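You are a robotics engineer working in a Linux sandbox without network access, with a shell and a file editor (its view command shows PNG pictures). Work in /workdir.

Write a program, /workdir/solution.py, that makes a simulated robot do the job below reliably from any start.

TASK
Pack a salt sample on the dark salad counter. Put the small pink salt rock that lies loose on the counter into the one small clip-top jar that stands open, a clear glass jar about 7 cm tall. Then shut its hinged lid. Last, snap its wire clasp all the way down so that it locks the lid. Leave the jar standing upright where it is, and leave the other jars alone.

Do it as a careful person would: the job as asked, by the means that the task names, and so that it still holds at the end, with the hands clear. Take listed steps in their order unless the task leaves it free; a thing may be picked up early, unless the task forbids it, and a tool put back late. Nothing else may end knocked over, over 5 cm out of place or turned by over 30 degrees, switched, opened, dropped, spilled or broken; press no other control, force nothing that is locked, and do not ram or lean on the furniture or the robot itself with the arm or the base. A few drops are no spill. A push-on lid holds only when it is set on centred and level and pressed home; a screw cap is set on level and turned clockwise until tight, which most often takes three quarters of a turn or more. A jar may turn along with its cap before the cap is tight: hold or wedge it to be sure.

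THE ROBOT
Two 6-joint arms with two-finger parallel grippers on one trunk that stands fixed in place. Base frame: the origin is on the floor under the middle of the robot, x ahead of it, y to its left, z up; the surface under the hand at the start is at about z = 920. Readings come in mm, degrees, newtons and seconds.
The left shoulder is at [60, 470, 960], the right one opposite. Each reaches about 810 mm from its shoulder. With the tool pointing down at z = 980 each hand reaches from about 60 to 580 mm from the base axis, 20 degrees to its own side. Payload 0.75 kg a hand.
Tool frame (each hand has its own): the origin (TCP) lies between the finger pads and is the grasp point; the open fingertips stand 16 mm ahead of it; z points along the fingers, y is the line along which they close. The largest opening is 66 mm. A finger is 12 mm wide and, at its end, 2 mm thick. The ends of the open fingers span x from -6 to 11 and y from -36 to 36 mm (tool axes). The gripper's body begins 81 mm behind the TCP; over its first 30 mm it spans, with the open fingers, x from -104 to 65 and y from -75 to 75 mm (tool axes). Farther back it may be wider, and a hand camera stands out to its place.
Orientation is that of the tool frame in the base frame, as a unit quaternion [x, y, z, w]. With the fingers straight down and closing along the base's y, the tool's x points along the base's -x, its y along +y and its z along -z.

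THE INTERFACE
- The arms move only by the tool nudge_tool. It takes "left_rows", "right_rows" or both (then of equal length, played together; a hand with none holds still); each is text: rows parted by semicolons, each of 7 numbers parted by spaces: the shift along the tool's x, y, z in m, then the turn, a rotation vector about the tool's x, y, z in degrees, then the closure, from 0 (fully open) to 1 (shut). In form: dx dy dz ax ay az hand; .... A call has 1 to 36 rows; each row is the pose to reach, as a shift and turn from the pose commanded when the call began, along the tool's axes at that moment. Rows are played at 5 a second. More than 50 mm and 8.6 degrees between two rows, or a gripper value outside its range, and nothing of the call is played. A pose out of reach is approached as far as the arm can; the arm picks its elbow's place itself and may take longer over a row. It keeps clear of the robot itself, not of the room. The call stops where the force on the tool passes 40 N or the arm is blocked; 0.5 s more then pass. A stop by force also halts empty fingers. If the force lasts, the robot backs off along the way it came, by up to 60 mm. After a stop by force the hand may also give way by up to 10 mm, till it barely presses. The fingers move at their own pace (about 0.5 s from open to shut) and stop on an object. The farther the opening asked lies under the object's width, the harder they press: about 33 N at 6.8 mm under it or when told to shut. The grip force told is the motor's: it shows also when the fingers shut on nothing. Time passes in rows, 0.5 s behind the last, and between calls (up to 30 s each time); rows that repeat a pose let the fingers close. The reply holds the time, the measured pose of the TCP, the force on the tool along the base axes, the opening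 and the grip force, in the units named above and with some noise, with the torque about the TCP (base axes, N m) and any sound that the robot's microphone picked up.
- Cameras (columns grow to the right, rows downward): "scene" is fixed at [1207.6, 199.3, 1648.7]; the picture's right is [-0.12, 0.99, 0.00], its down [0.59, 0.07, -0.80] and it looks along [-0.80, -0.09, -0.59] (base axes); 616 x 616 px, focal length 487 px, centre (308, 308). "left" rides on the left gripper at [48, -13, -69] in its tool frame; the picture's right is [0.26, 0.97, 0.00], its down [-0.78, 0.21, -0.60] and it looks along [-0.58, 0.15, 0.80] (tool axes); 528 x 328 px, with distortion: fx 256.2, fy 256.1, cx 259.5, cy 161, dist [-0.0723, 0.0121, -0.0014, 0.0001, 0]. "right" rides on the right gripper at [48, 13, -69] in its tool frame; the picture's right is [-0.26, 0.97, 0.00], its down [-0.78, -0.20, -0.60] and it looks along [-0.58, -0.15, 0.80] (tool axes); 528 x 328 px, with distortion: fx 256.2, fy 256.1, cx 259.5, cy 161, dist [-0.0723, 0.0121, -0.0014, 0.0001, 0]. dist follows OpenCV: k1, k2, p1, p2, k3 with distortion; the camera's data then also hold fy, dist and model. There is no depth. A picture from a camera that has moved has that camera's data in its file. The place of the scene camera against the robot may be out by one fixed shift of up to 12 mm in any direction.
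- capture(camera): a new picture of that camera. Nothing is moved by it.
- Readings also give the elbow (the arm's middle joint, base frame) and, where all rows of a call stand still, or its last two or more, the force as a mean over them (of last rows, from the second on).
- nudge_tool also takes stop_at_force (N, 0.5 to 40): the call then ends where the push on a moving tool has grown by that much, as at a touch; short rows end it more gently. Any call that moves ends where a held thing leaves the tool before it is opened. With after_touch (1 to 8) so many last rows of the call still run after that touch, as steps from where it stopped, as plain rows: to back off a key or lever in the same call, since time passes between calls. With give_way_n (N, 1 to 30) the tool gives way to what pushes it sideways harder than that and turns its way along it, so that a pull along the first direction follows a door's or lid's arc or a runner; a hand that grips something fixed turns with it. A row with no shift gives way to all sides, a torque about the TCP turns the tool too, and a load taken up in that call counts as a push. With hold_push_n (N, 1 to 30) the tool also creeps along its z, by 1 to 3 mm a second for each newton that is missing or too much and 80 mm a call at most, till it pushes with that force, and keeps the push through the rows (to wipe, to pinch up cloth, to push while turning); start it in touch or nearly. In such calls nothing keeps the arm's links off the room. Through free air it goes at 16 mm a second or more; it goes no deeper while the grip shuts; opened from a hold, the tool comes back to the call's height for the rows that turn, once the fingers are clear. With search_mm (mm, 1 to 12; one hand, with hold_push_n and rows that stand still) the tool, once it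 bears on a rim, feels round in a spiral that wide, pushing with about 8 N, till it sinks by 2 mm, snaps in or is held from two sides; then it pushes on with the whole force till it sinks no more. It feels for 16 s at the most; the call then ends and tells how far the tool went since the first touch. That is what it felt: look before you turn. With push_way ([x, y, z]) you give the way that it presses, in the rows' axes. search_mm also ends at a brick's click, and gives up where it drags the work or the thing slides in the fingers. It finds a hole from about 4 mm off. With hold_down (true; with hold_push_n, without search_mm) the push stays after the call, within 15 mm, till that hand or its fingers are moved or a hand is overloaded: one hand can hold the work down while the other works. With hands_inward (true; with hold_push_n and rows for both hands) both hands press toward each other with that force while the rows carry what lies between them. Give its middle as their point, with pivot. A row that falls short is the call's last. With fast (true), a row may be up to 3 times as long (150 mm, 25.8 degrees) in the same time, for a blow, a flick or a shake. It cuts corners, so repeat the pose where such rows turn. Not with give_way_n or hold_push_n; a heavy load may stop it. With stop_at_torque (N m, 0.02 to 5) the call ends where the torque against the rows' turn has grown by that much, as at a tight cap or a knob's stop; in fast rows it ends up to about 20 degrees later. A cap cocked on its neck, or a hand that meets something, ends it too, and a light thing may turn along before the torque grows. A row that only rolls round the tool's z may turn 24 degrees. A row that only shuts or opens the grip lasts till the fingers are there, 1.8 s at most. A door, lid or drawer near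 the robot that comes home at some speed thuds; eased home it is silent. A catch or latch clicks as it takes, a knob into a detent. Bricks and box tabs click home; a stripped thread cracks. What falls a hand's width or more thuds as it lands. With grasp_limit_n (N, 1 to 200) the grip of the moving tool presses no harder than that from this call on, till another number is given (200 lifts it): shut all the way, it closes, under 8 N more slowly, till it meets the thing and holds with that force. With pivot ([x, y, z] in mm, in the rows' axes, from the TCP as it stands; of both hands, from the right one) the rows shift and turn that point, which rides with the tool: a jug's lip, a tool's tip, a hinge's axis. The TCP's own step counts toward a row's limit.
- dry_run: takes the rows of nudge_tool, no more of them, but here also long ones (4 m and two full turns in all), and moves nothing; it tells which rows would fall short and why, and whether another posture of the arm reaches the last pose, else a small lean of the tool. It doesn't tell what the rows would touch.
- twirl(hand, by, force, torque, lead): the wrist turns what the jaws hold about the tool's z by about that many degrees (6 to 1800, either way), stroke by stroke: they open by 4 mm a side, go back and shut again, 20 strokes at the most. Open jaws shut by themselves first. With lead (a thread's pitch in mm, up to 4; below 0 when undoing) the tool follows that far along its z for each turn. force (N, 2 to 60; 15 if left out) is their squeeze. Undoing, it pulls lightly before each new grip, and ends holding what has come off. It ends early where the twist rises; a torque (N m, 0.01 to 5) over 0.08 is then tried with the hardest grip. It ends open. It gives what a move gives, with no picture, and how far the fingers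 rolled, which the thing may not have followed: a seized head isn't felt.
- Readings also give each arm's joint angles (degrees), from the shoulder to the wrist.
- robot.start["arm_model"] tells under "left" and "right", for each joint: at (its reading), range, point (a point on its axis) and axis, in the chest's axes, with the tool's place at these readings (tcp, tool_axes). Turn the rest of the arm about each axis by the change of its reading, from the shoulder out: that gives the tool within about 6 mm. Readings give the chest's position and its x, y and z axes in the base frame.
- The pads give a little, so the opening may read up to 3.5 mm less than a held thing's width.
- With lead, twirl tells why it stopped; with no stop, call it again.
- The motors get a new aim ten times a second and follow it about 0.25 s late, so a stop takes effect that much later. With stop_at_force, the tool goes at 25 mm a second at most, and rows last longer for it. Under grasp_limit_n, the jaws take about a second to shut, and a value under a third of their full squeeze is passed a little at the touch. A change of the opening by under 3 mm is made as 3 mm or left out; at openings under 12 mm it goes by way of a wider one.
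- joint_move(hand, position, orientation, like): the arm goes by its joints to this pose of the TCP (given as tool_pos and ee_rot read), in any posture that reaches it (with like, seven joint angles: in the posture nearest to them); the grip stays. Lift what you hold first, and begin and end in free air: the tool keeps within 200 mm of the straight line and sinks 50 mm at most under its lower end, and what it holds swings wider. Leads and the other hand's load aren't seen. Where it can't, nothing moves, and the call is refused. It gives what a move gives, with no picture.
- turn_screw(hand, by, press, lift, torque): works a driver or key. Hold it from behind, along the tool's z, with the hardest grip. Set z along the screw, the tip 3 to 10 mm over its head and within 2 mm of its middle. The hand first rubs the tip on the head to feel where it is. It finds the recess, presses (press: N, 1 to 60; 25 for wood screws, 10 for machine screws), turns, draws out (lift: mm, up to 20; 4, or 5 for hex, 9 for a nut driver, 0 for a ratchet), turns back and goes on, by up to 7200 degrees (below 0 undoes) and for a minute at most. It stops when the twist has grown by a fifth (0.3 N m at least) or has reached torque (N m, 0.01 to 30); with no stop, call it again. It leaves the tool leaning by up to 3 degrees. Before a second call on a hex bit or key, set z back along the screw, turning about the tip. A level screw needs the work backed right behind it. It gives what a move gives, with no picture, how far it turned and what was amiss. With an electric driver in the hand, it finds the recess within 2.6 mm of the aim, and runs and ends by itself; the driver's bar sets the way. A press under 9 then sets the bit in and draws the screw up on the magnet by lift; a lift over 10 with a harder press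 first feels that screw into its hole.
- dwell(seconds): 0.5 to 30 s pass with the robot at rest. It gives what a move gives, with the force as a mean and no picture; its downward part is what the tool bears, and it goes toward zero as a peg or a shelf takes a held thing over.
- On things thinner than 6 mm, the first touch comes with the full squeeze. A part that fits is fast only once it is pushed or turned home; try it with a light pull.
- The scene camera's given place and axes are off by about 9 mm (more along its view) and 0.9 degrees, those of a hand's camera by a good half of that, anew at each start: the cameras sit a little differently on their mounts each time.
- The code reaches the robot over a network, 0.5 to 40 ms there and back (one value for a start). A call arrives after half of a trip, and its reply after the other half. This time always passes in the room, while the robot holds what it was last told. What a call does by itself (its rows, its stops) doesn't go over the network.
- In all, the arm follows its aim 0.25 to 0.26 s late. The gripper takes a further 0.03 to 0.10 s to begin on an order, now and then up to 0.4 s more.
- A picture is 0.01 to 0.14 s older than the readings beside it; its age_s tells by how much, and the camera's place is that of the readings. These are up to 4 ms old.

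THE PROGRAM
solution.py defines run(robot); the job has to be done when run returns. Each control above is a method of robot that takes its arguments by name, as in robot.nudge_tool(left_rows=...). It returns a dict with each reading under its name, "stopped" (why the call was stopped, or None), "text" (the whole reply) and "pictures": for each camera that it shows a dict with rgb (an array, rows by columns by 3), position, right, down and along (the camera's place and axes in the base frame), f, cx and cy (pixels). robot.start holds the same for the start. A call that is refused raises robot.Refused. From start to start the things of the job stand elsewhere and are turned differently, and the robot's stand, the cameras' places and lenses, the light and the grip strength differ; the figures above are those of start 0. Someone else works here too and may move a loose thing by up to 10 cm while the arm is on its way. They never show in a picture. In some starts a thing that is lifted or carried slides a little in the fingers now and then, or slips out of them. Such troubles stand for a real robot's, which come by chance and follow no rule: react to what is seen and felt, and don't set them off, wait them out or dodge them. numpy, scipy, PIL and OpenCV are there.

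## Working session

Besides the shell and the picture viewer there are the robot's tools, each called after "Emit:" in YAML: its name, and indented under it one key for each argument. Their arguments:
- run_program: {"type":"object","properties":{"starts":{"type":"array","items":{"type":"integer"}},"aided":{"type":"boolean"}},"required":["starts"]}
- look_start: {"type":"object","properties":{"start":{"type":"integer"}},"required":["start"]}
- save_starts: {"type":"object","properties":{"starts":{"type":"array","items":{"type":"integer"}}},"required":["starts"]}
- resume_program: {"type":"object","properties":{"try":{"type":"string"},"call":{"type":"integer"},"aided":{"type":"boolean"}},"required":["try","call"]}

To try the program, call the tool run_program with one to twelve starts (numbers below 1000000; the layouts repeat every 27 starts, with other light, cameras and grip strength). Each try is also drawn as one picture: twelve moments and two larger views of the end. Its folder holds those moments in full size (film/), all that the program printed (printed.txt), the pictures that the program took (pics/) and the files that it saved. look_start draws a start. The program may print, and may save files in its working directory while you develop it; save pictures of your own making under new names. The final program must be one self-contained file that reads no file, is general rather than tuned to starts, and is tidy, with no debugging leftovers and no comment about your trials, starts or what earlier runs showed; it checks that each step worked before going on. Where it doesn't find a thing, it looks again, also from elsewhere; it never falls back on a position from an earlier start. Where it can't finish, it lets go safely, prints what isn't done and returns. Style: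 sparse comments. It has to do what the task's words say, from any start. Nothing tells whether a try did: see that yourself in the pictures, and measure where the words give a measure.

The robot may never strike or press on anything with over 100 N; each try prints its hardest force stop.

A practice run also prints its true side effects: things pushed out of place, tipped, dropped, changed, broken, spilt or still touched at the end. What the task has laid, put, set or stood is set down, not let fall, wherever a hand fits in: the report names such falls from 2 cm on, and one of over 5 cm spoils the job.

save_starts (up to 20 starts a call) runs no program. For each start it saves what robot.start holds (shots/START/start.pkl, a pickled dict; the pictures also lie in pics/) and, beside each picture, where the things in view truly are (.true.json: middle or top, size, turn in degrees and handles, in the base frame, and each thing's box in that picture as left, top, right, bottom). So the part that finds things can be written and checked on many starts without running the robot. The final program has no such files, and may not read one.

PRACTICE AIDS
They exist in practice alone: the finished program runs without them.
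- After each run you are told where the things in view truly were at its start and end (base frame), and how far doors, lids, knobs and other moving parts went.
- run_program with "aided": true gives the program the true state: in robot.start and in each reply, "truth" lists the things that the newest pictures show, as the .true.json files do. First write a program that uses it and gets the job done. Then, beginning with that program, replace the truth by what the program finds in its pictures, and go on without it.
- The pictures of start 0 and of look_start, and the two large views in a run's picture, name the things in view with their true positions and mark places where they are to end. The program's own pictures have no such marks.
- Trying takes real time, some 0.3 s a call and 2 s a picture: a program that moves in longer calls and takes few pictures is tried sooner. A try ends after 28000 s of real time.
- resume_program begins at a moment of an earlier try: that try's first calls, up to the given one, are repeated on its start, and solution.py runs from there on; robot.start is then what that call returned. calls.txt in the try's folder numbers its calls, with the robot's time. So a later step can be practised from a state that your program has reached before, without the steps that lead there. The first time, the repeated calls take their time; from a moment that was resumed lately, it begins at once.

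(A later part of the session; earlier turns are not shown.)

Emit:
run_program:
  starts: [38,22,2777,2756,35,41,100003,100004,100029,100043]
  aided: true

```text
start 38: the program ran to its end; ended at 260 s after 122 calls; force stops 0; side effects: none; picture: runs/041_start38/film.png
truly, at the start (base frame, mm): small pink salt rock middle [539.0, 92.0, 925.0], turned 178.0 degrees; clip-top jar middle [460.0, -55.0, 946.0], turned 84.0 degrees; clip-top jar lid middle [400.0, -49.0, 1011.0], turned to 125.0 degrees (shut 0.0, open 125.0); clip-top jar clasp middle [517.0, -61.0, 948.0], turned to 100.0 degrees (shut 0.0, open 100.0); clump of cucumber slices middle [561.0, -458.0, 1011.0], turned -162.0 degrees; clump of cucumber slices middle [527.0, -495.0, 1011.0], turned -102.0 degrees; clump of cucumber slices middle [537.0, -474.0, 973.0], turned -129.0 degrees; big cork lid middle [576.0, -506.0, 1119.0], turned 84.0 degrees; clump of cucumber slices middle [556.0, -460.0, 935.0], turned -156.0 degrees
truly, at the end (base frame, mm): small pink salt rock middle [472.0, -68.0, 930.0], turned 34.0 degrees; clip-top jar middle [468.0, -63.0, 946.0], turned 104.0 degrees; clip-top jar lid middle [468.0, -63.0, 989.0], turned to -0.0 degrees (shut 0.0, open 125.0); clip-top jar clasp middle [509.0, -52.0, 977.0], turned to 0.0 degrees (shut 0.0, open 100.0); big cork lid middle [576.0, -506.0, 1119.0], turned 84.0 degrees; clump of cucumber slices middle [527.0, -495.0, 1011.0], turned -102.0 degrees; clump of cucumber slices middle [561.0, -458.0, 1011.0], turned -162.0 degrees; clump of cucumber slices middle [542.0, -543.0, 1011.0], turned -42.0 degrees; clump of cucumber slices middle [537.0, -474.0, 973.0], turned -129.0 degrees;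 clump of cucumber slices middle [529.0, -523.0, 973.0], turned -69.0 degrees; clump of cucumber slices middle [526.0, -500.0, 935.0], turned -96.0 degrees; big pickle jar middle [576.0, -506.0, 1010.0], turned 84.0 degrees; clump of cucumber slices middle [584.0, -456.0, 973.0], turned 171.0 degrees; clump of cucumber slices middle [609.0, -469.0, 1011.0], turned 138.0 degrees; clump of cucumber slices middle [591.0, -553.0, 1011.0], turned 18.0 degrees; clump of cucumber slices middle [556.0, -460.0, 935.0], turned -156.0 degrees
truly, parts that move: clip-top jar lid turns from 0 (shut) to 125 (open) degrees: 125 at the start, -0 to 125 on the way, -0 at the end; clip-top jar clasp turns from 0 (shut) to 100 (open) degrees: 100 at the start, 0 to 100 on the way, 0 at the end

start 22: the program ran to its end; ended at 224 s after 116 calls; force stops 0; side effects: none; picture: runs/041_start22/film.png
truly, at the start (base frame, mm): small pink salt rock middle [579.0, 213.0, 935.0], turned 47.0 degrees; clip-top jar middle [509.0, -85.0, 957.0], turned -120.0 degrees; clip-top jar lid middle [561.0, -116.0, 1022.0], turned to 125.0 degrees (shut 0.0, open 125.0); clip-top jar clasp middle [459.0, -56.0, 959.0], turned to 100.0 degrees (shut 0.0, open 100.0); clump of cucumber slices middle [447.0, -404.0, 1022.0], turned -161.0 degrees; big cork lid middle [463.0, -452.0, 1130.0], turned 85.0 degrees; clump of cucumber slices middle [470.0, -402.0, 984.0], turned 172.0 degrees; clump of cucumber slices middle [496.0, -414.0, 1022.0], turned 139.0 degrees; big pickle jar middle [463.0, -452.0, 1021.0], turned 85.0 degrees; clump of cucumber slices middle [413.0, -447.0, 946.0], turned -95.0 degrees; clump of cucumber slices middle [416.0, -470.0, 984.0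], turned -68.0 degrees; clump of cucumber slices middle [512.0, -461.0, 1022.0], turned 79.0 degrees
truly, at the end (base frame, mm): small pink salt rock middle [511.0, -82.0, 940.0], turned 156.0 degrees; clip-top jar middle [509.0, -81.0, 957.0], turned -125.0 degrees; clip-top jar lid middle [509.0, -81.0, 1000.0], turned to -0.0 degrees (shut 0.0, open 125.0); clip-top jar clasp middle [475.0, -57.0, 988.0], turned to 0.0 degrees (shut 0.0, open 100.0); big cork lid middle [463.0, -452.0, 1130.0], turned 85.0 degrees; clump of cucumber slices middle [414.0, -442.0, 1022.0], turned -101.0 degrees; clump of cucumber slices middle [430.0, -489.0, 1022.0], turned -41.0 degrees; clump of cucumber slices middle [447.0, -404.0, 1022.0], turned -161.0 degrees; clump of cucumber slices middle [416.0, -470.0, 984.0], turned -68.0 degrees; clump of cucumber slices middle [424.0, -421.0, 984.0], turned -128.0 degrees; big pickle jar middle [463.0, -452.0, 1021.0], turned 85.0 degrees; clump of cucumber slices middle [479.0, -499.0, 1022.0], turned 19.0 degrees; clump of cucumber slices middle [496.0, -414.0, 1022.0], turned 139.0 degrees; clump of cucumber slices middle [456.0, -501.0, 984.0], turned -8.0 degrees; clump of cucumber slices middle [470.0, -402.0, 984.0], turned 172.0 degrees; clump of cucumber slices middle [413.0, -447.0, 946.0], turned -95.0 degrees
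truly, parts that move: clip-top jar lid turns from 0 (shut) to 125 (open) degrees: 125 at the start, -0 to 125 on the way, -0 at the end; clip-top jar clasp turns from 0 (shut) to 100 (open) degrees: 100 at the start, 0 to 100 on the way, 0 at the end

start 2777: the program ran to its end; ended at 354 s after 170 calls; force stops 1, the hardest at 40 N; side effects: none; picture: runs/041_start2777/film.png
truly, at the start (base frame, mm): small pink salt rock middle [532.0, 30.0, 931.0], turned -125.0 degrees; clip-top jar middle [482.0, -106.0, 952.0], turned 133.0 degrees; clip-top jar lid middle [438.0, -148.0, 1017.0], turned to 125.0 degrees (shut 0.0, open 125.0); clip-top jar clasp middle [524.0, -66.0, 954.0], turned to 100.0 degrees (shut 0.0, open 100.0); iced tea dispenser lid middle [716.0, 408.0, 1263.0], turned to -0.0 degrees (shut 0.0, open 125.0); iced tea dispenser middle [744.0, 410.0, 1111.0], turned 94.0 degrees
truly, at the end (base frame, mm): small pink salt rock middle [440.0, -149.0, 934.0], turned 158.0 degrees; clip-top jar middle [450.0, -145.0, 952.0], turned 132.0 degrees; clip-top jar lid middle [450.0, -145.0, 995.0], turned to -0.0 degrees (shut 0.0, open 125.0); clip-top jar clasp middle [481.0, -117.0, 983.0], turned to 0.0 degrees (shut 0.0, open 100.0); clump of cucumber slices middle [641.0, -526.0, 1017.0], turned -92.0 degrees; big cork lid middle [691.0, -528.0, 1125.0], turned 94.0 degrees; iced tea dispenser lid middle [716.0, 408.0, 1263.0], turned to -0.0 degrees (shut 0.0, open 125.0); clump of cucumber slices middle [668.0, -484.0, 1017.0], turned -152.0 degrees
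truly, parts that move: clip-top jar lid turns from 0 (shut) to 125 (open) degrees: 125 at the start, -0 to 125 on the way, -0 at the end; clip-top jar clasp turns from 0 (shut) to 100 (open) degrees: 100 at the start, 0 to 100 on the way, 0 at the end; iced tea dispenser lid turns from 0 (shut) to 125 (open) degrees: -0 at the start, -0 to -0 on the way, -0 at the end

start 2756: the program ran to its end; ended at 245 s after 121 calls; force stops 0; side effects: none; picture: runs/041_start2756/film.png
truly, at the start (base frame, mm): small pink salt rock middle [632.0, 36.0, 930.0], turned 179.0 degrees; clip-top jar middle [535.0, -68.0, 952.0], turned -64.0 degrees; clip-top jar lid middle [590.0, -41.0, 1017.0], turned to 125.0 degrees (shut 0.0, open 125.0); clip-top jar clasp middle [483.0, -93.0, 954.0], turned to 100.0 degrees (shut 0.0, open 100.0)
truly, at the end (base frame, mm): small pink salt rock middle [525.0, -62.0, 935.0], turned 140.0 degrees; clip-top jar middle [530.0, -67.0, 952.0], turned -65.0 degrees; clip-top jar lid middle [530.0, -67.0, 995.0], turned to -0.0 degrees (shut 0.0, open 125.0); clip-top jar clasp middle [492.0, -85.0, 983.0], turned to 0.0 degrees (shut 0.0, open 100.0); clump of cucumber slices middle [610.0, -631.0, 1017.0], turned -102.0 degrees; big cork lid middle [659.0, -641.0, 1125.0], turned 84.0 degrees; clump of cucumber slices middle [643.0, -594.0, 1017.0], turned -162.0 degrees
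truly, parts that move: clip-top jar lid turns from 0 (shut) to 125 (open) degrees: 125 at the start, -0 to 125 on the way, -0 at the end; clip-top jar clasp turns from 0 (shut) to 100 (open) degrees: 100 at the start, -0 to 100 on the way, 0 at the end

start 35: the program ran to its end; ended at 191 s after 97 calls; force stops 0; side effects: none; picture: runs/041_start35/film.png
truly, at the start (base frame, mm): small pink salt rock middle [446.0, 251.0, 931.0], turned 71.0 degrees; clip-top jar middle [468.0, 71.0, 952.0], turned -162.0 degrees; clip-top jar lid middle [487.0, 13.0, 1017.0], turned to 125.0 degrees (shut 0.0, open 125.0); clip-top jar clasp middle [451.0, 126.0, 954.0], turned to 100.0 degrees (shut 0.0, open 100.0); clump of cucumber slices middle [530.0, -353.0, 1017.0], turned -40.0 degrees; clump of cucumber slices middle [512.0, -306.0, 1017.0], turned -100.0 degrees; big cork lid middle [562.0, -314.0, 1125.0], turned 86.0 degrees; clump of cucumber slices middle [516.0, -334.0, 979.0], turned -67.0 degrees; clump of cucumber slices middle [556.0, -364.0, 979.0], turned -7.0 degrees; clump of cucumber slices middle [579.0, -361.0, 1017.0], turned 20.0 degrees; clump of cucumber slices middle [534.0, -356.0, 941.0], turned -34.0 degrees; clump of cucumber slices middle [522.0, -285.0, 979.0], turned -127.0 degrees; clump of cucumber slices middle [512.0, -311.0, 941.0], turned -94.0 degrees; big pickle jar middle [562.0, -314.0, 1016.0], turned 86.0 degrees; clump of cucumber slices middle [544.0, -267.0, 1017.0], turned -160.0 degrees; clump of cucumber slices middle [611.0, -323.0, 1017.0], turned 80.0 degrees
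truly, at the end (base frame, mm): small pink salt rock middle [458.0, 80.0, 934.0], turned 134.0 degrees; clip-top jar middle [466.0, 71.0, 952.0], turned -164.0 degrees; clip-top jar lid middle [466.0, 71.0, 995.0], turned to -0.0 degrees (shut 0.0, open 125.0); clip-top jar clasp middle [454.0, 111.0, 983.0], turned to 0.0 degrees (shut 0.0, open 100.0); big cork lid middle [562.0, -314.0, 1125.0], turned 86.0 degrees; clump of cucumber slices middle [530.0, -353.0, 1017.0], turned -40.0 degrees; clump of cucumber slices middle [512.0, -306.0, 1017.0], turned -100.0 degrees; clump of cucumber slices middle [516.0, -334.0, 979.0], turned -67.0 degrees; clump of cucumber slices middle [579.0, -361.0, 1017.0], turned 20.0 degrees; clump of cucumber slices middle [522.0, -285.0, 979.0], turned -127.0 degrees; clump of cucumber slices middle [544.0, -267.0, 1017.0], turned -160.0 degrees; clump of cucumber slices middle [556.0, -364.0, 979.0], turned -7.0 degrees; big pickle jar middle [562.0, -314.0, 1016.0], turned 86.0 degrees; clump of cucumber slices middle [512.0, -311.0, 941.0], turned -94.0 degrees; clump of cucumber slices middle [534.0, -356.0, 941.0], turned -34.0 degrees; clump of cucumber slices middle [611.0, -323.0, 1017.0], turned 80.0 degrees
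truly, parts that move: clip-top jar lid turns from 0 (shut) to 125 (open) degrees: 125 at the start, -0 to 125 on the way, -0 at the end; clip-top jar clasp turns from 0 (shut) to 100 (open) degrees: 100 at the start, -0 to 100 on the way, 0 at the end

start 41: the program ran to its end; ended at 197 s after 98 calls; force stops 0; side effects: none; picture: runs/041_start41/film.png
truly, at the start (base frame, mm): small pink salt rock middle [433.0, 232.0, 926.0], turned -98.0 degrees; clip-top jar middle [350.0, -21.0, 948.0], turned 45.0 degrees; clip-top jar lid middle [307.0, 22.0, 1013.0], turned to 125.0 degrees (shut 0.0, open 125.0); clip-top jar clasp middle [391.0, -62.0, 950.0], turned to 100.0 degrees (shut 0.0, open 100.0); clump of cucumber slices middle [380.0, -305.0, 1013.0], turned -156.0 degrees; big cork lid middle [400.0, -351.0, 1121.0], turned 90.0 degrees; clump of cucumber slices middle [350.0, -345.0, 1013.0], turned -96.0 degrees; clump of cucumber slices middle [358.0, -323.0, 975.0], turned -123.0 degrees; clump of cucumber slices middle [430.0, -310.0, 1013.0], turned 144.0 degrees; clump of cucumber slices middle [403.0, -301.0, 975.0], turned 177.0 degrees; clump of cucumber slices middle [375.0, -307.0, 937.0], turned -150.0 degrees; big pickle jar middle [400.0, -351.0, 1012.0], turned 90.0 degrees; clump of cucumber slices middle [370.0, -391.0, 1013.0], turned -36.0 degrees; clump of cucumber slices middle [355.0, -373.0, 975.0], turned -63.0 degrees; clump of cucumber slices middle [445.0, -328.0, 975.0], turned 117.0 degrees; clump of cucumber slices middle [350.0, -350.0, 937.0], turned -90.0 degrees
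truly, at the end (base frame, mm): small pink salt rock middle [353.0, -37.0, 931.0], turned 171.0 degrees; clip-top jar middle [352.0, -23.0, 948.0], turned 43.0 degrees; clip-top jar lid middle [352.0, -23.0, 991.0], turned to -0.0 degrees (shut 0.0, open 125.0); clip-top jar clasp middle [381.0, -54.0, 979.0], turned to 0.0 degrees (shut 0.0, open 100.0); big cork lid middle [400.0, -351.0, 1121.0], turned 90.0 degrees; clump of cucumber slices middle [370.0, -391.0, 1013.0], turned -36.0 degrees; clump of cucumber slices middle [350.0, -345.0, 1013.0], turned -96.0 degrees; clump of cucumber slices middle [420.0, -396.0, 1013.0], turned 24.0 degrees; clump of cucumber slices middle [355.0, -373.0, 975.0], turned -63.0 degrees; clump of cucumber slices middle [380.0, -305.0, 1013.0], turned -156.0 degrees; big pickle jar middle [400.0, -351.0, 1012.0], turned 90.0 degrees; clump of cucumber slices middle [397.0, -400.0, 975.0], turned -3.0 degrees; clump of cucumber slices middle [358.0, -323.0, 975.0], turned -123.0 degrees; clump of cucumber slices middle [430.0, -310.0, 1013.0], turned 144.0 degrees; clump of cucumber slices middle [375.0, -394.0, 937.0], turned -30.0 degrees; clump of cucumber slices middle [442.0, -378.0, 975.0], turned 57.0 degrees
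truly, parts that move: clip-top jar lid turns from 0 (shut) to 125 (open) degrees: 125 at the start, -0 to 125 on the way, -0 at the end; clip-top jar clasp turns from 0 (shut) to 100 (open) degrees: 100 at the start, -0 to 100 on the way, 0 at the end

start 100003: the program ran to its end; ended at 251 s after 122 calls; force stops 0; side effects: none; picture: runs/041_start100003/film.png
truly, at the start (base frame, mm): small pink salt rock middle [588.0, 313.0, 944.0], turned 47.0 degrees; clip-top jar middle [518.0, 14.0, 966.0], turned -120.0 degrees; clip-top jar lid middle [570.0, -17.0, 1031.0], turned to 125.0 degrees (shut 0.0, open 125.0); clip-top jar clasp middle [468.0, 43.0, 968.0], turned to 100.0 degrees (shut 0.0, open 100.0); clump of cucumber slices middle [439.0, -390.0, 1031.0], turned -41.0 degrees; big cork lid middle [472.0, -352.0, 1139.0], turned 85.0 degrees; clump of cucumber slices middle [423.0, -342.0, 1031.0], turned -101.0 degrees; clump of cucumber slices middle [426.0, -370.0, 993.0], turned -68.0 degrees; clump of cucumber slices middle [488.0, -399.0, 1031.0], turned 19.0 degrees; clump of cucumber slices middle [465.0, -401.0, 993.0], turned -8.0 degrees; big pickle jar middle [472.0, -352.0, 1030.0], turned 85.0 degrees; clump of cucumber slices middle [443.0, -393.0, 955.0], turned -35.0 degrees; clump of cucumber slices middle [456.0, -305.0, 1031.0], turned -161.0 degrees; clump of cucumber slices middle [521.0, -362.0, 1031.0], turned 79.0 degrees; clump of cucumber slices middle [511.0, -383.0, 993.0], turned 52.0 degrees; clump of cucumber slices middle [493.0, -397.0, 955.0], turned 25.0 degrees
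truly, at the end (base frame, mm): small pink salt rock middle [533.0, 3.0, 949.0], turned 5.0 degrees; clip-top jar middle [522.0, 13.0, 966.0], turned -123.0 degrees; clip-top jar lid middle [522.0, 13.0, 1009.0], turned to -0.0 degrees (shut 0.0, open 125.0); clip-top jar clasp middle [487.0, 36.0, 997.0], turned to 0.0 degrees (shut 0.0, open 100.0); big cork lid middle [472.0, -352.0, 1139.0], turned 85.0 degrees; clump of cucumber slices middle [439.0, -390.0, 1031.0], turned -41.0 degrees; clump of cucumber slices middle [423.0, -342.0, 1031.0], turned -101.0 degrees; clump of cucumber slices middle [426.0, -370.0, 993.0], turned -68.0 degrees; clump of cucumber slices middle [488.0, -399.0, 1031.0], turned 19.0 degrees; clump of cucumber slices middle [456.0, -305.0, 1031.0], turned -161.0 degrees; clump of cucumber slices middle [465.0, -401.0, 993.0], turned -8.0 degrees; clump of cucumber slices middle [433.0, -321.0, 993.0], turned -128.0 degrees; big pickle jar middle [472.0, -352.0, 1030.0], turned 85.0 degrees; clump of cucumber slices middle [422.0, -347.0, 955.0], turned -95.0 degrees; clump of cucumber slices middle [443.0, -393.0, 955.0], turned -35.0 degrees; clump of cucumber slices middle [521.0, -362.0, 1031.0], turned 79.0 degrees
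truly, parts that move: clip-top jar lid turns from 0 (shut) to 125 (open) degrees: 125 at the start, -0 to 125 on the way, -0 at the end; clip-top jar clasp turns from 0 (shut) to 100 (open) degrees: 100 at the start, -0 to 100 on the way, 0 at the end

start 100004: the program ran to its end; ended at 157 s after 84 calls; force stops 0; side effects: none; picture: runs/041_start100004/film.png
truly, at the start (base frame, mm): small pink salt rock middle [518.0, 229.0, 941.0], turned -125.0 degrees; clip-top jar middle [468.0, 94.0, 963.0], turned 133.0 degrees; clip-top jar lid middle [424.0, 52.0, 1028.0], turned to 125.0 degrees (shut 0.0, open 125.0); clip-top jar clasp middle [510.0, 133.0, 965.0], turned to 100.0 degrees (shut 0.0, open 100.0); clump of cucumber slices middle [627.0, -327.0, 1028.0], turned -92.0 degrees; clump of cucumber slices middle [651.0, -371.0, 1028.0], turned -32.0 degrees; clump of cucumber slices middle [634.0, -354.0, 990.0], turned -59.0 degrees; big cork lid middle [677.0, -329.0, 1136.0], turned 94.0 degrees; clump of cucumber slices middle [627.0, -332.0, 952.0], turned -86.0 degrees; clump of cucumber slices middle [655.0, -374.0, 952.0], turned -26.0 degrees; clump of cucumber slices middle [654.0, -285.0, 1028.0], turned -152.0 degrees; clump of cucumber slices middle [678.0, -379.0, 990.0], turned 1.0 degrees; big pickle jar middle [677.0, -329.0, 1027.0], turned 94.0 degrees; clump of cucumber slices middle [701.0, -373.0, 1028.0], turned 28.0 degrees; clump of cucumber slices middle [649.0, -287.0, 952.0], turned -146.0 degrees
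truly, at the end (base frame, mm): small pink salt rock middle [466.0, 82.0, 946.0], turned -58.0 degrees; clip-top jar middle [466.0, 95.0, 963.0], turned 133.0 degrees; clip-top jar lid middle [466.0, 95.0, 1006.0], turned to -0.0 degrees (shut 0.0, open 125.0); clip-top jar clasp middle [497.0, 124.0, 994.0], turned to 0.0 degrees (shut 0.0, open 100.0); clump of cucumber slices middle [627.0, -327.0, 1028.0], turned -92.0 degrees; big cork lid middle [677.0, -329.0, 1136.0], turned 94.0 degrees; clump of cucumber slices middle [651.0, -371.0, 1028.0], turned -32.0 degrees; clump of cucumber slices middle [634.0, -354.0, 990.0], turned -59.0 degrees; clump of cucumber slices middle [633.0, -304.0, 990.0], turned -119.0 degrees
truly, parts that move: clip-top jar lid turns from 0 (shut) to 125 (open) degrees: 125 at the start, -0 to 125 on the way, -0 at the end; clip-top jar clasp turns from 0 (shut) to 100 (open) degrees: 100 at the start, -0 to 100 on the way, 0 at the end

start 100029: the program ran to its end; ended at 209 s after 101 calls; force stops 0; side effects: none; picture: runs/041_start100029/film.png
truly, at the start (base frame, mm): small pink salt rock middle [563.0, 192.0, 926.0], turned -68.0 degrees; clip-top jar middle [481.0, 16.0, 947.0], turned -161.0 degrees; clip-top jar lid middle [501.0, -41.0, 1012.0], turned to 125.0 degrees (shut 0.0, open 125.0); clip-top jar clasp middle [463.0, 71.0, 949.0], turned to 100.0 degrees (shut 0.0, open 100.0); iced tea dispenser lid middle [608.0, 682.0, 1258.0], turned to -0.0 degrees (shut 0.0, open 125.0); iced tea dispenser middle [636.0, 685.0, 1106.0], turned 97.0 degrees; clump of cucumber slices middle [617.0, -311.0, 1012.0], turned -149.0 degrees; clump of cucumber slices middle [593.0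, -355.0, 1012.0], turned -89.0 degrees; wooden block middle [608.0, 682.0, 936.0], turned 97.0 degrees; clump of cucumber slices middle [598.0, -332.0, 974.0], turned -116.0 degrees; big cork lid middle [643.0, -354.0, 1120.0], turned 97.0 degrees
truly, at the end (base frame, mm): small pink salt rock middle [479.0, 0.0, 931.0], turned -82.0 degrees; clip-top jar middle [480.0, 16.0, 947.0], turned -159.0 degrees; clip-top jar lid middle [480.0, 16.0, 990.0], turned to -0.0 degrees (shut 0.0, open 125.0); clip-top jar clasp middle [465.0, 55.0, 978.0], turned to 0.0 degrees (shut 0.0, open 100.0); clump of cucumber slices middle [593.0, -355.0, 1012.0], turned -89.0 degrees; big cork lid middle [643.0, -354.0, 1120.0], turned 97.0 degrees; clump of cucumber slices middle [619.0, -398.0, 1012.0], turned -29.0 degrees; clump of cucumber slices middle [602.0, -382.0, 974.0], turned -56.0 degrees; clump of cucumber slices middle [598.0, -332.0, 974.0], turned -116.0 degrees; clump of cucumber slices middle [617.0, -311.0, 1012.0], turned -149.0 degrees; iced tea dispenser lid middle [608.0, 682.0, 1258.0], turned to -0.0 degrees (shut 0.0, open 125.0); clump of cucumber slices middle [593.0, -360.0, 936.0], turned -83.0 degrees; big pickle jar middle [643.0, -354.0, 1011.0], turned 97.0 degrees; clump of cucumber slices middle [646.0, -404.0, 974.0], turned 4.0 degrees
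truly, parts that move: clip-top jar lid turns from 0 (shut) to 125 (open) degrees: 125 at the start, -0 to 125 on the way, -0 at the end; clip-top jar clasp turns from 0 (shut) to 100 (open) degrees: 100 at the start, -0 to 100 on the way, 0 at the end; iced tea dispenser lid turns from 0 (shut) to 125 (open) degrees: -0 at the start, -0 to -0 on the way, -0 at the end

start 100043: the program ran to its end; ended at 193 s after 105 calls; force stops 0; side effects: none; picture: runs/041_start100043/film.png
truly, at the start (base frame, mm): small pink salt rock middle [434.0, 52.0, 937.0], turned 71.0 degrees; clip-top jar middle [456.0, -129.0, 958.0], turned -162.0 degrees; clip-top jar lid middle [474.0, -187.0, 1023.0], turned to 125.0 degrees (shut 0.0, open 125.0); clip-top jar clasp middle [439.0, -74.0, 960.0], turned to 100.0 degrees (shut 0.0, open 100.0); iced tea dispenser middle [733.0, 541.0, 1117.0], turned 86.0 degrees
truly, at the end (base frame, mm): small pink salt rock middle [459.0, -119.0, 942.0], turned 57.0 degrees; clip-top jar middle [454.0, -130.0, 958.0], turned -161.0 degrees; clip-top jar lid middle [454.0, -130.0, 1001.0], turned to -0.0 degrees (shut 0.0, open 125.0); clip-top jar clasp middle [440.0, -90.0, 989.0], turned to 0.0 degrees (shut 0.0, open 100.0); big cork lid middle [549.0, -514.0, 1131.0], turned 86.0 degrees; clump of cucumber slices middle [500.0, -506.0, 1023.0], turned -100.0 degrees; clump of cucumber slices middle [532.0, -467.0, 1023.0], turned -160.0 degrees; clump of cucumber slices middle [509.0, -484.0, 985.0], turned -127.0 degrees; clump of cucumber slices middle [518.0, -553.0, 1023.0], turned -40.0 degrees; clump of cucumber slices middle [503.0, -534.0, 985.0], turned -67.0 degrees; clump of cucumber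 slices middle [499.0, -511.0, 947.0], turned -94.0 degrees; big pickle jar middle [549.0, -514.0, 1022.0], turned 86.0 degrees; clump of cucumber slices middle [555.0, -464.0, 985.0], turned 173.0 degrees; clump of cucumber slices middle [581.0, -476.0, 1023.0], turned 140.0 degrees; clump of cucumber slices middle [527.0, -469.0, 947.0], turned -154.0 degrees; clump of cucumber slices middle [567.0, -561.0, 1023.0], turned 20.0 degrees
truly, parts that move: clip-top jar lid turns from 0 (shut) to 125 (open) degrees: 125 at the start, -0 to 125 on the way, -0 at the end; clip-top jar clasp turns from 0 (shut) to 100 (open) degrees: 100 at the start, -0 to 100 on the way, 0 at the end
```

```bash
cd /workdir
cat dev/tr.sh; grep -n "plan_lid" runs/041_start2777/trace.txt | head -3; sh dev/tr.sh 041_start2777 110 360 | cut -c1-200
```

```text
# compact trace: tr.sh RUN [from_time] [to_time]
awk -v a=${2:-0} -v b=${3:-9999} '$1+0>=a && $1+0<=b' /workdir/runs/$1/trace.txt | sed -E 's/\. / /g; s/\.\]/]/g; s/ +/ /g; s/\[ /[/g; s/ rock\?? [-0-9]+ [-0-9]+ [0-9]+//; s/ lean / l/; s/ err / e/; s/ tip / /; s/ jar / /; s/-0([] ])/0\1/g' | cut -c1-170
37: 81.3 PLAN shut_lid/plan_lid 0.9 right 0.4s
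114.4 l look/travel 23 e[-1 -3 4] [31 66 95] l30 F [-10 13 -4] w 66.0 g 0.1 | 482 -106 952 y43 t0 lid 0 cl 100.0 
114.4 SEE True 0.59 [-3.4 -1.6 -5.4 3.1 -2.5 -3.8] 1.5 [481.9 -107.3 917.2] yaw 43.2 lid 0 cl 99.1 | jar 482 -106 952 y43 t0 lid 0 cl 100.0
122.0 l look/travel 17 e[0 0 -2] [55 43 102] l45 F [10 -13 -1] w 66.0 g 0.1 | 482 -106 952 y43 t0 lid 0 cl 100.0 
122.0 SEE True 0.59 [0.6 2.7 -1.3 0.6 0 -0.3] 1.9 [482.5 -107.3 917.4] yaw 44.1 lid 0 cl 99.1 | jar 482 -106 952 y43 t0 lid 0 cl 100.0
130.4 l look/travel 30 e[-1 1 3] [53 148 238] l45 F [14 -10 6] w 66.0 g 0.1 | 482 -106 952 y43 t0 lid 0 cl 100.0 
130.4 SEE True 0.51 [0 0 -1.3 -0.3 -0.1 -1 ] 0.7 [482.7 -107.3 917.2] yaw 43.9 lid 0 cl 100.0 | jar 482 -106 952 y43 t0 lid 0 cl 100.0
130.4 PLAN choose_clasp_move/plan_stroke inf None 0.0s
130.4 PLAN choose_clasp_move/plan_draw 15.5 left 0.0s
132.8 l draw_up/grip 1 e[-1 2 4] [53 149 239] l45 F [-8 6 -9] w 66.0 g 0.1 | 482 -106 952 y43 t0 lid 0 cl 100.0 
135.8 l approach/travel 12 e[1 1 -1] [71 0 114] l71 F [0 0 4] w 66.0 g 0.1 | 482 -106 952 y43 t0 lid 0 cl 100.0 
137.6 l draw_up/approach 6 e[1 1 -1] [72 -4 65] l69 F [-1 0 4] w 66.0 g 0.0 | 482 -106 952 y43 t0 lid 0 cl 100.0 
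138.5 l settle/glide 2 e[2 1 -1] [72 -4 58] l69 F [6 -2 4] w 66.0 g 0.0 | 482 -106 952 y43 t0 lid 0 cl 100.0 
139.4 l settle/glide 2 e[0 0 0] [69 -3 54] l69 F [7 -3 6] w 66.0 g 0.0 | 482 -106 952 y43 t0 lid 0 cl 100.0 
142.0 l lock_clasp/draw_up 10 e[1 1 0] [48 -3 59] l69 F [24 -17 -2] w 66.0 g 0.1 | 480 -108 954 y43 t4 lid 0 cl 100.0 
143.2 l lock_clasp/draw_up 3 e[1 0 1] [47 -3 48] l68 F [0 3 3] w 66.0 g 0.1 | 480 -108 953 y43 t2 lid 3 cl 100.0 
146.5 l lock_clasp/draw_up 14 e[0 0 2] [42 -2 66] l58 F [1 0 -7] w 36.4 g 0.0 | 474 -115 952 y45 t0 lid 0 cl 58.3 
148.4 l lock_clasp/draw_up 4 e[-1 -1 0] [41 -3 73] l58 F [8 -6 -5] w 42.4 g 0.0 | 474 -115 952 y44 t0 lid 0 cl 53.3 
149.9 l draw_up/glide 5 e[-2 -1 3] [55 -3 90] l58 F [-16 12 -7] w 42.4 g 0.0 | 474 -115 952 y44 t0 lid 0 cl 52.9 
151.3 l lock_clasp/withdraw 4 e[0 0 0] [56 2 136] l61 F [1 -1 -6] w 42.4 g 0.1 | 474 -115 952 y44 t0 lid 0 cl 52.9 
152.2 l look/grip 2 e[0 0 1] [56 2 138] l61 F [15 -13 3] w 66.0 g 0.0 | 474 -115 952 y44 t0 lid 0 cl 52.9 
156.0 l look/travel 16 e[0 -1 2] [30 68 93] l30 F [-9 14 -3] w 66.0 g 0.0 | 474 -115 952 y44 t0 lid 0 cl 52.9 
156.0 SEE True 0.61 [-7.8 -10.7 -0.1 0.4 0 0.8] 2.2 [475.2 -117.7 917.3] yaw 44.7 lid 0 cl 54.2 | jar 474 -115 952 y44 t0 lid 0 cl 52.9
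156.0 PLAN choose_clasp_move/plan_squeeze 18.2 left 0.1s
156.0 PLAN choose_clasp_move/plan_stroke inf None 0.0s
156.0 PLAN choose_clasp_move/plan_draw 9.6 left 0.0s
159.2 l draw_up/grip 1 e[0 -1 2] [44 69 93] l30 F [3 -2 3] w 62.0 g 0.0 | 474 -115 952 y44 t0 lid 0 cl 52.9 
163.0 l approach/travel 16 e[1 0 -4] [70 0 122] l60 F [1 0 4] w 62.0 g 0.0 | 474 -115 952 y44 t0 lid 0 cl 52.9 
164.8 l draw_up/approach 6 e[0 -1 0] [70 -4 77] l57 F [4 -4 7] w 62.0 g 0.2 | 474 -115 952 y44 t0 lid 0 cl 52.9 
165.7 l settle/glide 2 e[1 1 1] [71 -4 71] l57 F [2 1 4] w 62.0 g 0.1 | 474 -115 952 y44 t0 lid 0 cl 52.9 
166.7 l settle/glide 2 e[0 0 -2] [68 -2 62] l57 F [6 -5 6] w 62.0 g 0.0 | 474 -115 952 y44 t0 lid 0 cl 52.9 
167.6 l draw_up/settle 2 e[0 -1 -1] [68 -4 63] l58 F [2 0 4] w 62.0 g 0.0 | 474 -115 952 y44 t0 lid 0 cl 52.9 
170.2 l lock_clasp/draw_up 10 e[2 1 -3] [48 -4 66] l58 F [11 -8 -4] w 62.0 g 0.1 | 469 -123 955 y43 t6 lid 0 cl 52.9 
171.4 l lock_clasp/draw_up 3 e[0 0 -1] [46 -2 56] l57 F [-4 5 3] w 62.0 g 0.1 | 467 -124 954 y43 t3 lid 0 cl 52.9 
174.8 l lock_clasp/draw_up 14 e[0 -1 -5] [39 -2 59] l55 F [10 -5 -4] w 43.2 g 0.0 | 466 -127 952 y42 t0 lid 0 cl 52.9 
176.1 l lock_clasp/draw_up 4 e[0 -1 -2] [39 -4 72] l56 F [10 -7 -4] w 48.4 g 0.0 | 466 -128 953 y41 t1 lid 11 cl 52.9 
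177.7 l draw_up/glide 5 e[-1 -1 -4] [52 -3 84] l56 F [-3 1 -9] w 48.6 g 0.1 | 466 -127 952 y41 t0 lid 0 cl 52.9 heard: thud 
179.0 l lock_clasp/withdraw 4 e[-1 -1 5] [52 2 142] l60 F [25 -22 6] w 48.6 g 0.0 | 466 -127 952 y41 t0 lid 0 cl 52.9 
179.9 l look/grip 2 e[-1 0 3] [53 2 140] l60 F [16 -14 4] w 65.6 g 0.0 | 466 -127 952 y41 t0 lid 0 cl 52.9 
183.0 l look/travel 12 e[1 0 2] [15 70 93] l30 F [-6 11 -1] w 65.6 g 0.1 | 466 -127 952 y41 t0 lid 0 cl 52.9 
183.0 SEE True 0.60 [-7 -11.4 0.4 0.1 0.2 -3.8] 2.3 [468.5 -129.3 917.4] yaw 41.3 lid 0 cl 54.2 | jar 466 -127 952 y41 t0 lid 0 cl 52.9
183.0 PLAN choose_clasp_move/plan_squeeze 18.3 left 0.1s
183.0 PLAN choose_clasp_move/plan_stroke 10.4 right 0.0s
183.0 PLAN choose_clasp_move/plan_draw 10.0 left 0.0s
186.0 l draw_up/grip 1 e[1 0 2] [23 75 92] l30 F [-1 4 0] w 62.6 g 0.0 | 466 -127 952 y41 t0 lid 0 cl 52.9 
189.4 l approach/travel 14 e[1 0 0] [71 1 127] l64 F [-5 3 2] w 62.6 g 0.0 | 466 -127 952 y41 t0 lid 0 cl 52.9 
191.2 l draw_up/approach 6 e[1 1 1] [72 -3 78] l61 F [2 -2 5] w 62.6 g 0.0 | 466 -127 952 y41 t0 lid 0 cl 52.9 
192.1 l settle/glide 2 e[2 1 0] [71 -3 70] l60 F [6 -3 6] w 62.6 g 0.1 | 466 -127 952 y41 t0 lid 0 cl 52.9 
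193.1 l settle/glide 2 e[0 0 -2] [68 -3 63] l60 F [6 -4 6] w 62.6 g 0.1 | 466 -127 952 y41 t0 lid 0 cl 52.9 
194.0 l draw_up/settle 2 e[-1 -1 -1] [67 -3 63] l60 F [6 -4 6] w 62.6 g 0.1 | 466 -127 952 y41 t0 lid 0 cl 52.9 
196.6 l lock_clasp/draw_up 10 e[2 -1 3] [47 -5 72] l61 F [21 -18 -1] w 62.4 g 0.1 | 461 -134 955 y40 t6 lid 1 cl 52.9 
197.7 l lock_clasp/draw_up 3 e[0 0 2] [46 -2 59] l60 F [5 -3 6] w 62.6 g 0.1 | 457 -138 952 y39 t0 lid 0 cl 52.9 
201.1 l lock_clasp/draw_up 14 e[0 0 -1] [39 -2 64] l58 F [-1 4 -8] w 43.2 g 0.0 | 456 -138 952 y39 t0 lid 0 cl 52.9 
202.9 l lock_clasp/draw_up 4 e[0 -1 0] [39 -4 74] l59 F [-3 1 -9] w 48.8 g 0.2 | 456 -139 953 y37 t1 lid 9 cl 52.9 
204.5 l draw_up/glide 5 e[-2 -1 0] [51 -2 87] l59 F [-6 5 -8] w 49.0 g 0.1 | 457 -139 952 y37 t0 lid 0 cl 52.9 heard: thud 
205.8 l lock_clasp/withdraw 4 e[-1 0 2] [53 3 139] l62 F [8 -10 -4] w 49.0 g 0.0 | 457 -139 952 y37 t0 lid 0 cl 52.9 
206.8 l look/grip 2 e[0 0 3] [54 2 141] l62 F [10 -10 0] w 66.0 g 0.0 | 457 -139 952 y37 t0 lid 0 cl 52.9 
212.2 l look/travel 24 e[-1 1 -3] [52 45 101] l45 F [19 -24 5] w 66.0 g 0.0 | 457 -139 952 y37 t0 lid 0 cl 52.9 
212.2 SEE True 0.63 [-10.5 -11.3 -0.8 0 0.2 -4.1] 2.6 [458.3 -139.5 917.5] yaw 37.3 lid 0 cl 53.4 | jar 457 -139 952 y37 t0 lid 0 cl 52.9
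212.2 PLAN choose_clasp_move/plan_squeeze 19.0 left 0.1s
212.2 PLAN choose_clasp_move/plan_stroke inf None 0.0s
212.2 PLAN choose_clasp_move/plan_draw 10.6 left 0.0s
215.4 l draw_up/grip 1 e[-1 1 -2] [63 50 101] l45 F [9 -11 1] w 62.0 g 0.3 | 457 -139 952 y37 t0 lid 0 cl 52.9 
220.8 l approach/travel 24 e[-1 0 0] [69 2 128] l66 F [-14 13 -1] w 62.0 g 0.1 | 457 -139 952 y37 t0 lid 0 cl 52.9 
222.6 l draw_up/approach 6 e[1 0 0] [71 -3 77] l63 F [-22 20 -1] w 62.0 g 0.1 | 457 -139 952 y37 t0 lid 0 cl 52.9 
223.5 l settle/glide 2 e[1 0 0] [70 -3 71] l63 F [6 -3 6] w 62.0 g 0.1 | 457 -139 952 y37 t0 lid 0 cl 52.9 
224.5 l settle/glide 2 e[0 0 0] [68 -3 65] l63 F [5 -3 6] w 62.0 g 0.0 | 457 -139 952 y37 t0 lid 0 cl 52.9 
227.0 l lock_clasp/draw_up 10 e[1 2 -1] [49 -2 68] l63 F [20 -16 -3] w 62.0 g 0.0 | 453 -143 956 y37 t8 lid 0 cl 52.9 
228.2 l lock_clasp/draw_up 3 e[-1 1 -1] [46 -1 56] l62 F [1 0 4] w 62.0 g 0.0 | 449 -147 953 y38 t2 lid 0 cl 53.0 
232.1 l lock_clasp/draw_up 14 e[1 1 -2] [40 -1 63] l61 F [4 -4 -7] w 42.6 g 0.1 | 449 -147 952 y38 t0 lid 1 cl 53.0 
233.4 l lock_clasp/draw_up 4 e[0 1 -1] [40 -2 73] l62 F [5 -5 -5] w 48.4 g 0.1 | 449 -148 953 y38 t2 lid 10 cl 53.0 
235.1 l draw_up/glide 5 e[-1 0 -1] [52 -2 87] l62 F [-9 8 -6] w 48.4 g 0.0 | 449 -147 952 y38 t0 lid 0 cl 53.0 heard: thud 
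236.4 l lock_clasp/withdraw 4 e[0 0 -4] [53 2 135] l65 F [-1 1 -8] w 48.4 g 0.0 | 449 -147 952 y38 t0 lid 0 cl 53.0 
237.9 l look/grip 2 e[1 1 -3] [54 2 135] l65 F [16 -16 2] w 65.6 g 0.1 | 449 -147 952 y38 t0 lid 0 cl 53.0 
243.3 l look/travel 24 e[-1 1 -4] [49 46 100] l44 F [18 -22 4] w 65.6 g 0.1 | 449 -147 952 y38 t0 lid 0 cl 53.0 
243.3 SEE True 0.63 [-8.2 -9 -0.9 0.1 0.2 0.6] 2.0 [450.3 -147.7 917.6] yaw 38.0 lid 0 cl 53.1 | jar 449 -147 952 y38 t0 lid 0 cl 53.0
243.3 PLAN choose_clasp_move/plan_squeeze 18.8 left 0.1s
243.3 PLAN choose_clasp_move/plan_stroke 7.2 right 0.0s
243.3 PLAN choose_clasp_move/plan_draw 10.5 left 0.0s
251.6 l park/travel 29 e[0 1 1] [218 565 293] l12 F [8 -1 10] w 65.6 g 0.1 | 449 -147 952 y38 t0 lid 0 cl 53.0 
256.6 r look/travel 18 e[0 1 1] [8 72 144] l30 F [-11 -16 -7] w 66.0 g 0.0 | 449 -147 952 y38 t0 lid 0 cl 53.0 
256.6 SEE True 0.58 [-0.3 -2 -0.2 0.1 -0.3 0.4] 0.5 [450 -149.5 917.5] yaw 38.3 lid 0 cl 52.5 | jar 449 -147 952 y38 t0 lid 0 cl 53.0
256.6 PLAN choose_clasp_move/plan_squeeze 21.1 left 0.1s
256.6 PLAN choose_clasp_move/plan_stroke 5.4 right 0.0s
256.6 PLAN choose_clasp_move/plan_draw 12.2 left 0.0s
259.8 r stroke/grip 1 e[0 1 1] [9 73 144] l30 F [-10 -15 -10] w 44.0 g 0.2 | 449 -147 952 y38 t0 lid 0 cl 53.0 
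264.6 r approach/travel 21 e[0 0 2] [55 0 107] l9 F [-25 -19 -12] w 44.0 g 0.1 | 449 -147 952 y38 t0 lid 0 cl 53.0 
266.3 r stroke/approach 6 e[0 0 3] [58 -1 69] l5 F [-20 -16 -8] w 44.0 g 0.2 | 449 -147 952 y38 t0 lid 0 cl 53.0 
267.5 r settle/glide 3 e[1 0 -1] [59 -1 56] l5 F [30 22 8] w 44.0 g 0.2 | 449 -147 952 y38 t0 lid 0 cl 53.0 
268.6 r settle/glide 3 e[0 -1 -1] [59 -1 50] l5 F [29 22 8] w 44.0 g 0.0 | 449 -147 952 y38 t0 lid 0 cl 53.0 
270.6 r stroke/grip 7 e[1 -1 -1] [59 -1 50] l5 F [5 4 0] w 19.2 g 29.0 | 449 -147 952 y38 t0 lid 0 cl 52.9 
271.9 r lock_clasp/stroke 4 e[0 0 2] [58 -1 55] l21 F [18 14 6] w 19.2 g 29.1 | 450 -147 953 y38 t1 lid 0 cl 35.9 
273.1 r stroke/grip 3 e[0 1 1] [58 0 54] l21 F [10 8 3] w 44.2 g 0.1 | 450 -147 952 y38 t0 lid 0 cl 35.7 
274.2 r stroke/glide 3 e[1 0 -2] [51 -1 69] l21 F [1 0 -9] w 44.2 g 0.1 | 450 -147 952 y38 t0 lid 0 cl 35.7 
275.6 r lock_clasp/withdraw 4 e[0 0 -1] [48 0 109] l25 F [6 4 -4] w 44.2 g 0.0 | 450 -147 952 y38 t0 lid 0 cl 35.7 
276.5 r look/grip 2 e[0 0 -1] [48 0 109] l25 F [8 5 1] w 66.0 g 0.1 | 450 -147 952 y38 t0 lid 0 cl 35.7 
281.2 r look/travel 20 e[0 0 0] [5 72 143] l30 F [0 -1 -8] w 66.0 g 0.1 | 450 -147 952 y38 t0 lid 0 cl 35.7 
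281.2 SEE True 0.60 [0.4 -0.6 -0.7 0 -0.2 -0.2] 0.4 [450.2 -149.8 917.3] yaw 38.1 lid 0 cl 36.3 | jar 450 -147 952 y38 t0 lid 0 cl 35.7
281.2 PLAN choose_clasp_move/plan_squeeze 10.8 left 0.1s
281.2 PLAN choose_clasp_move/plan_stroke 3.5 right 0.0s
281.2 PLAN choose_clasp_move/plan_draw inf None 0.0s
283.7 r stroke/grip 1 e[0 0 0] [5 72 143] l30 F [5 9 3] w 44.0 g 0.1 | 450 -147 952 y38 t0 lid 0 cl 35.7 
288.5 r approach/travel 21 e[0 1 2] [50 0 113] l9 F [-20 -15 -10] w 44.0 g 0.1 | 450 -147 952 y38 t0 lid 0 cl 35.7 
290.2 r stroke/approach 6 e[0 0 5] [54 0 76] l6 F [-6 -4 1] w 44.0 g 0.1 | 450 -147 952 y38 t0 lid 0 cl 35.7 
291.4 r settle/glide 3 e[0 1 3] [55 1 66] l5 F [26 20 9] w 44.0 g 0.1 | 450 -147 952 y38 t0 lid 0 cl 35.7 
292.5 r settle/glide 3 e[-1 0 -3] [54 0 52] l5 F [29 23 9] w 44.0 g 0.0 | 450 -147 952 y38 t0 lid 0 cl 35.7 
294.9 r stroke/grip 7 e[0 0 -5] [55 -1 51] l5 F [6 5 -1] w 19.2 g 28.5 | 450 -147 952 y38 t0 lid 0 cl 35.8 
296.2 r lock_clasp/stroke 4 e[0 -1 5] [52 -1 58] l21 F [17 12 8] w 19.2 g 28.9 | 450 -147 954 y38 t3 lid 0 cl 23.2 
297.4 r stroke/grip 3 e[1 0 5] [54 -1 58] l22 F [11 7 6] w 44.2 g 0.1 | 450 -145 952 y42 t0 lid 0 cl 23.3 
298.7 r stroke/glide 4 e[1 -1 -2] [46 -1 73] l21 F [1 1 -9] w 44.2 g 0.0 | 450 -145 952 y42 t0 lid 0 cl 23.3 
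300.1 r lock_clasp/withdraw 4 e[0 0 0] [42 0 113] l25 F [10 7 -1] w 44.2 g 0.1 | 450 -145 952 y42 t0 lid 0 cl 23.3 
301.0 r look/grip 2 e[0 0 0] [42 0 113] l25 F [12 10 5] w 66.0 g 0.0 | 450 -145 952 y42 t0 lid 0 cl 23.3 
305.6 r look/travel 20 e[0 1 0] [2 72 143] l30 F [1 -2 -9] w 66.0 g 0.0 | 450 -145 952 y42 t0 lid 0 cl 23.3 
305.6 SEE True 0.52 [0.8 2.3 -0.5 0.1 -0.5 5.4] 1.2 [450.8 -147.3 917.2] yaw 43.1 lid 0 cl 23.7 | jar 450 -145 952 y42 t0 lid 0 cl 23.3
305.6 PLAN choose_clasp_move/plan_squeeze 2.4 left 0.0s
311.4 r park/travel 18 e[1 0 -1] [-320 -86 292] l12 F [8 3 8] w 66.0 g 0.1 | 450 -145 952 y42 t0 lid 0 cl 23.3 
318.3 l look/travel 27 e[-1 -1 2] [55 54 92] l45 F [-13 17 -4] w 65.6 g 0.1 | 450 -145 952 y42 t0 lid 0 cl 23.3 
318.3 SEE True 0.55 [0.3 0.5 -0.3 0.1 0.2 -1.1] 0.4 [451.1 -146.7 917.2] yaw 42.1 lid 0 cl 24.0 | jar 450 -145 952 y42 t0 lid 0 cl 23.3
318.3 PLAN choose_clasp_move/plan_squeeze 0.8 left 0.0s
320.7 l squeeze/grip 1 e[-1 0 1] [54 55 92] l45 F [0 -1 2] w 65.6 g 0.0 | 450 -145 952 y42 t0 lid 0 cl 23.3 
325.1 l approach/travel 19 e[-1 0 -1] [36 17 135] l54 F [-18 24 -7] w 65.6 g 0.0 | 450 -145 952 y42 t0 lid 0 cl 23.3 
326.8 l squeeze/approach 6 e[0 -1 2] [35 12 89] l50 F [-8 8 3] w 65.6 g 0.1 | 450 -145 952 y42 t0 lid 0 cl 23.3 
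327.8 l settle/glide 2 e[0 0 -1] [35 7 82] l50 F [-20 26 -6] w 65.6 g 0.1 | 450 -145 952 y42 t0 lid 0 cl 23.3 
328.7 l settle/glide 2 e[1 0 1] [34 2 80] l50 F [-19 26 -6] w 65.6 g 0.1 | 450 -145 952 y42 t0 lid 0 cl 23.3 
329.7 l squeeze/settle 2 e[1 0 1] [35 3 80] l50 F [-2 5 1] w 65.6 g 0.4 | 450 -145 952 y42 t0 lid 0 cl 23.3 
330.6 l squeeze/settle 2 e[0 0 1] [33 3 80] l50 F [-12 17 -3] w 65.6 g 0.7 | 450 -145 952 y42 t0 lid 0 cl 23.3 
332.0 l lock_clasp/squeeze 4 e[-2 -1 19] [31 3 80] l50 F [7 -8 14] w 66.0 g 1.0 | 450 -145 952 y42 t0 lid 0 cl 23.3 
334.6 l lock_clasp/squeeze 8 e[2 0 20] [27 1 82] l50 F [5 -2 10] w 47.8 g 3.1 | 450 -145 952 y42 t0 lid 0 cl 5.2 
335.8 l lock_clasp/squeeze 3 e[3 -2 39] [27 2 82] l49 F [2 -2 17] w 48.0 g 3.7 | 450 -145 952 y42 t0 lid 0 cl 5.7 
337.1 l lock_clasp/squeeze 4 e[6 1 40] [30 3 83] l49 F [6 -4 19] w 41.2 g 3.3 | 450 -145 952 y42 t0 lid 0 cl 3.3 
339.4 l lock_clasp/squeeze 3 e[0 0 0] [30 1 84] l50 F [0 0 -1] w 40.0 g 1.0 | 450 -145 952 y42 t0 lid 0 cl 0.0 heard: click 
341.0 l lock_clasp/squeeze 5 e[-1 0 4] [28 0 82] l50 F [12 -17 4] w 55.4 g 0.2 | 450 -145 952 y42 t0 lid 0 cl 0.0 
342.5 l squeeze/glide 5 e[0 0 -1] [32 12 87] l50 F [22 -29 5] w 55.4 g 0.3 | 450 -145 952 y42 t0 lid 0 cl 0.0 
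343.9 l lock_clasp/withdraw 4 e[-1 1 -3] [33 18 135] l54 F [17 -24 4] w 55.4 g 0.1 | 450 -145 952 y42 t0 lid 0 cl 0.0 
344.8 l look/grip 2 e[0 0 -3] [32 17 135] l54 F [17 -24 7] w 66.0 g 0.0 | 450 -145 952 y42 t0 lid 0 cl 0.0 
347.0 l look/travel 8 e[0 -1 2] [8 103 116] l30 F [3 -6 -5] w 66.0 g 0.0 | 450 -145 952 y42 t0 lid 0 cl 0.0 
347.0 SEE True 0.57 [0.9 -0.8 -0.1 0 0.1 2.2] 0.4 [451.9 -147.4 917.2] yaw 43.9 lid 0 cl 0.7 | jar 450 -145 952 y42 t0 lid 0 cl 0.0
353.7 l park/travel 22 e[-1 -1 1] [272 539 293] l12 F [8 -4 11] w 66.0 g 0.1 | 450 -145 952 y42 t0 lid 0 cl 0.0 
```

```bash
cd /workdir && grep -n "def plan_draw" -A42 dev/bak/v040_with_turn.py | cut -c1-170; sed -n 1,110p dev/src/1_geometry.py | grep -n "LID_\|CLASP_\|def " 
```

```text
1434:    def plan_draw(self):
1435-        """One fingertip stands on the lid's front while the other closes from under the clasp and so draws it up."""
1436-        point, out = np.array([LID_RADIUS - 5, 0, LID_TOP]), rz(self.belief.yaw)[:, 0]
1437-        lines = [on_clasp(angle, CLASP_LENGTH - 3, 4.7) - point for angle in np.linspace(self.clasp, 36, 14)]
1438-        openings = np.linspace(WIDE, norm(lines[-1]) + 2, len(lines))
1439-
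1440-        def spanning(line, opening, side, roll):
1441-            tilt = heading([line[0], -line[2]]) + np.degrees(9 / norm(line))
1442-            axes = pointing(180, tilt) @ rx(side) @ rz(roll)
1443-            corner = 4.7 * np.sign(axes[2, 0]) * axes[:, 0]
1444-            return self.from_jar((point + corner + ry(tilt)[:, 0] * opening / 2 + [0, 3 * axes[1, 2], 0], axes))
1445-
1446-        options = []
1447-        for arm, side, roll in product(self.arms, range(-64, 65, 4), (-90, 90)):
1448-            poses = [spanning(line, opening, side, roll) for line, opening in zip(lines, openings)]
1449-            poses = [(poses[0][0] + 24 * out + 2 * UP, poses[0][1]), *poses, (poses[-1][0] + 14 * (out + UP), poses[-1][1])]
1450-            plan = 0, (self.from_jar((point, np.eye(3)))[0], poses, openings[-1])
1451-            options.append(((side / 40) ** 2 + 2 * (arm is not self.arm), arm, poses[:1] + poses[1::2], partial(tuple, plan)))
1452-        return self.choose(options)
1453-
1454-    def draw_up(self, arm, plan):
1455-        if not self.ready(arm, self.from_the_side):
1456-            return False
1457-        point, (entry, *poses, away), opening = plan
1458-        self.approach(arm, raised(entry, 12))
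1459-        arm.settle(entry)
1460-        arm.glide(raised(poses[0], 2), 4.)
1461-        arm.follow([arm.yielding(poses[0], point, -UP * force) for force in (0, 1.5, 3)], rest=0)
1462-        arm.follow([arm.yielding(pose, point, -3 * UP) for pose in poses[1:]], opening)
1463-        self.clasp = 36
1464-        arm.follow([arm.yielding(poses[-1], point, -UP * force) for force in (2, 1, 0)], opening + 5)
1465-        arm.glide(away, 5.)
1466-        self.withdraw(arm)
1467-        return True
1468-
1469-    def choose_turn(self):
1470-        """The cost of stroking the clasp, and how far to let the jar turn on the spot to bring it within reach."""
1471-        best = np.inf, 0
1472-        used = wrap(self.belief.yaw - self.first_yaw)
1473-        for turn in (0, -7, 7, -14, 14, -20, 20, -25, 25):
1474-            cost = abs(turn) / 4 + (2 + 20 * (abs(used + turn) > 22)) * bool(turn)
1475-            if cost + 5 < best[0] and (not turn or abs(used + turn) < 27):
1476-                cost += self.plan_stroke(self.clasp, turn)[0]
34:LID_PIVOT, LID_OPEN, LID_RADIUS, LID_TOP = np.array([-36., 0., 74.]), 125., 31., 82.
35:CLASP_PIVOT, CLASP_OPEN, CLASP_LENGTH, CLASP_WIDTH = np.array([37.3, 0., 46.]), 100., 33., 20.
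50:def rx(angle):
55:def ry(angle):
60:def rz(angle):
65:def from_rotvec(vector):
69:def to_rotvec(axes):
73:def norm(vectors):
77:def heading(vector):
81:def wrap(angle):
85:def grid(*ranges):
89:def jacobian(function, x, step=1e-3):
94:def pointing(azimuth, lean, roll=0.):
99:def lean_of(axes):
103:def on_lid(angle, along, out):
104:    return LID_PIVOT + ry(-angle) @ [along, 0, out]
107:def on_clasp(angle, along, out):
108:    return CLASP_PIVOT + ry(angle) @ [out, 0, along]
```

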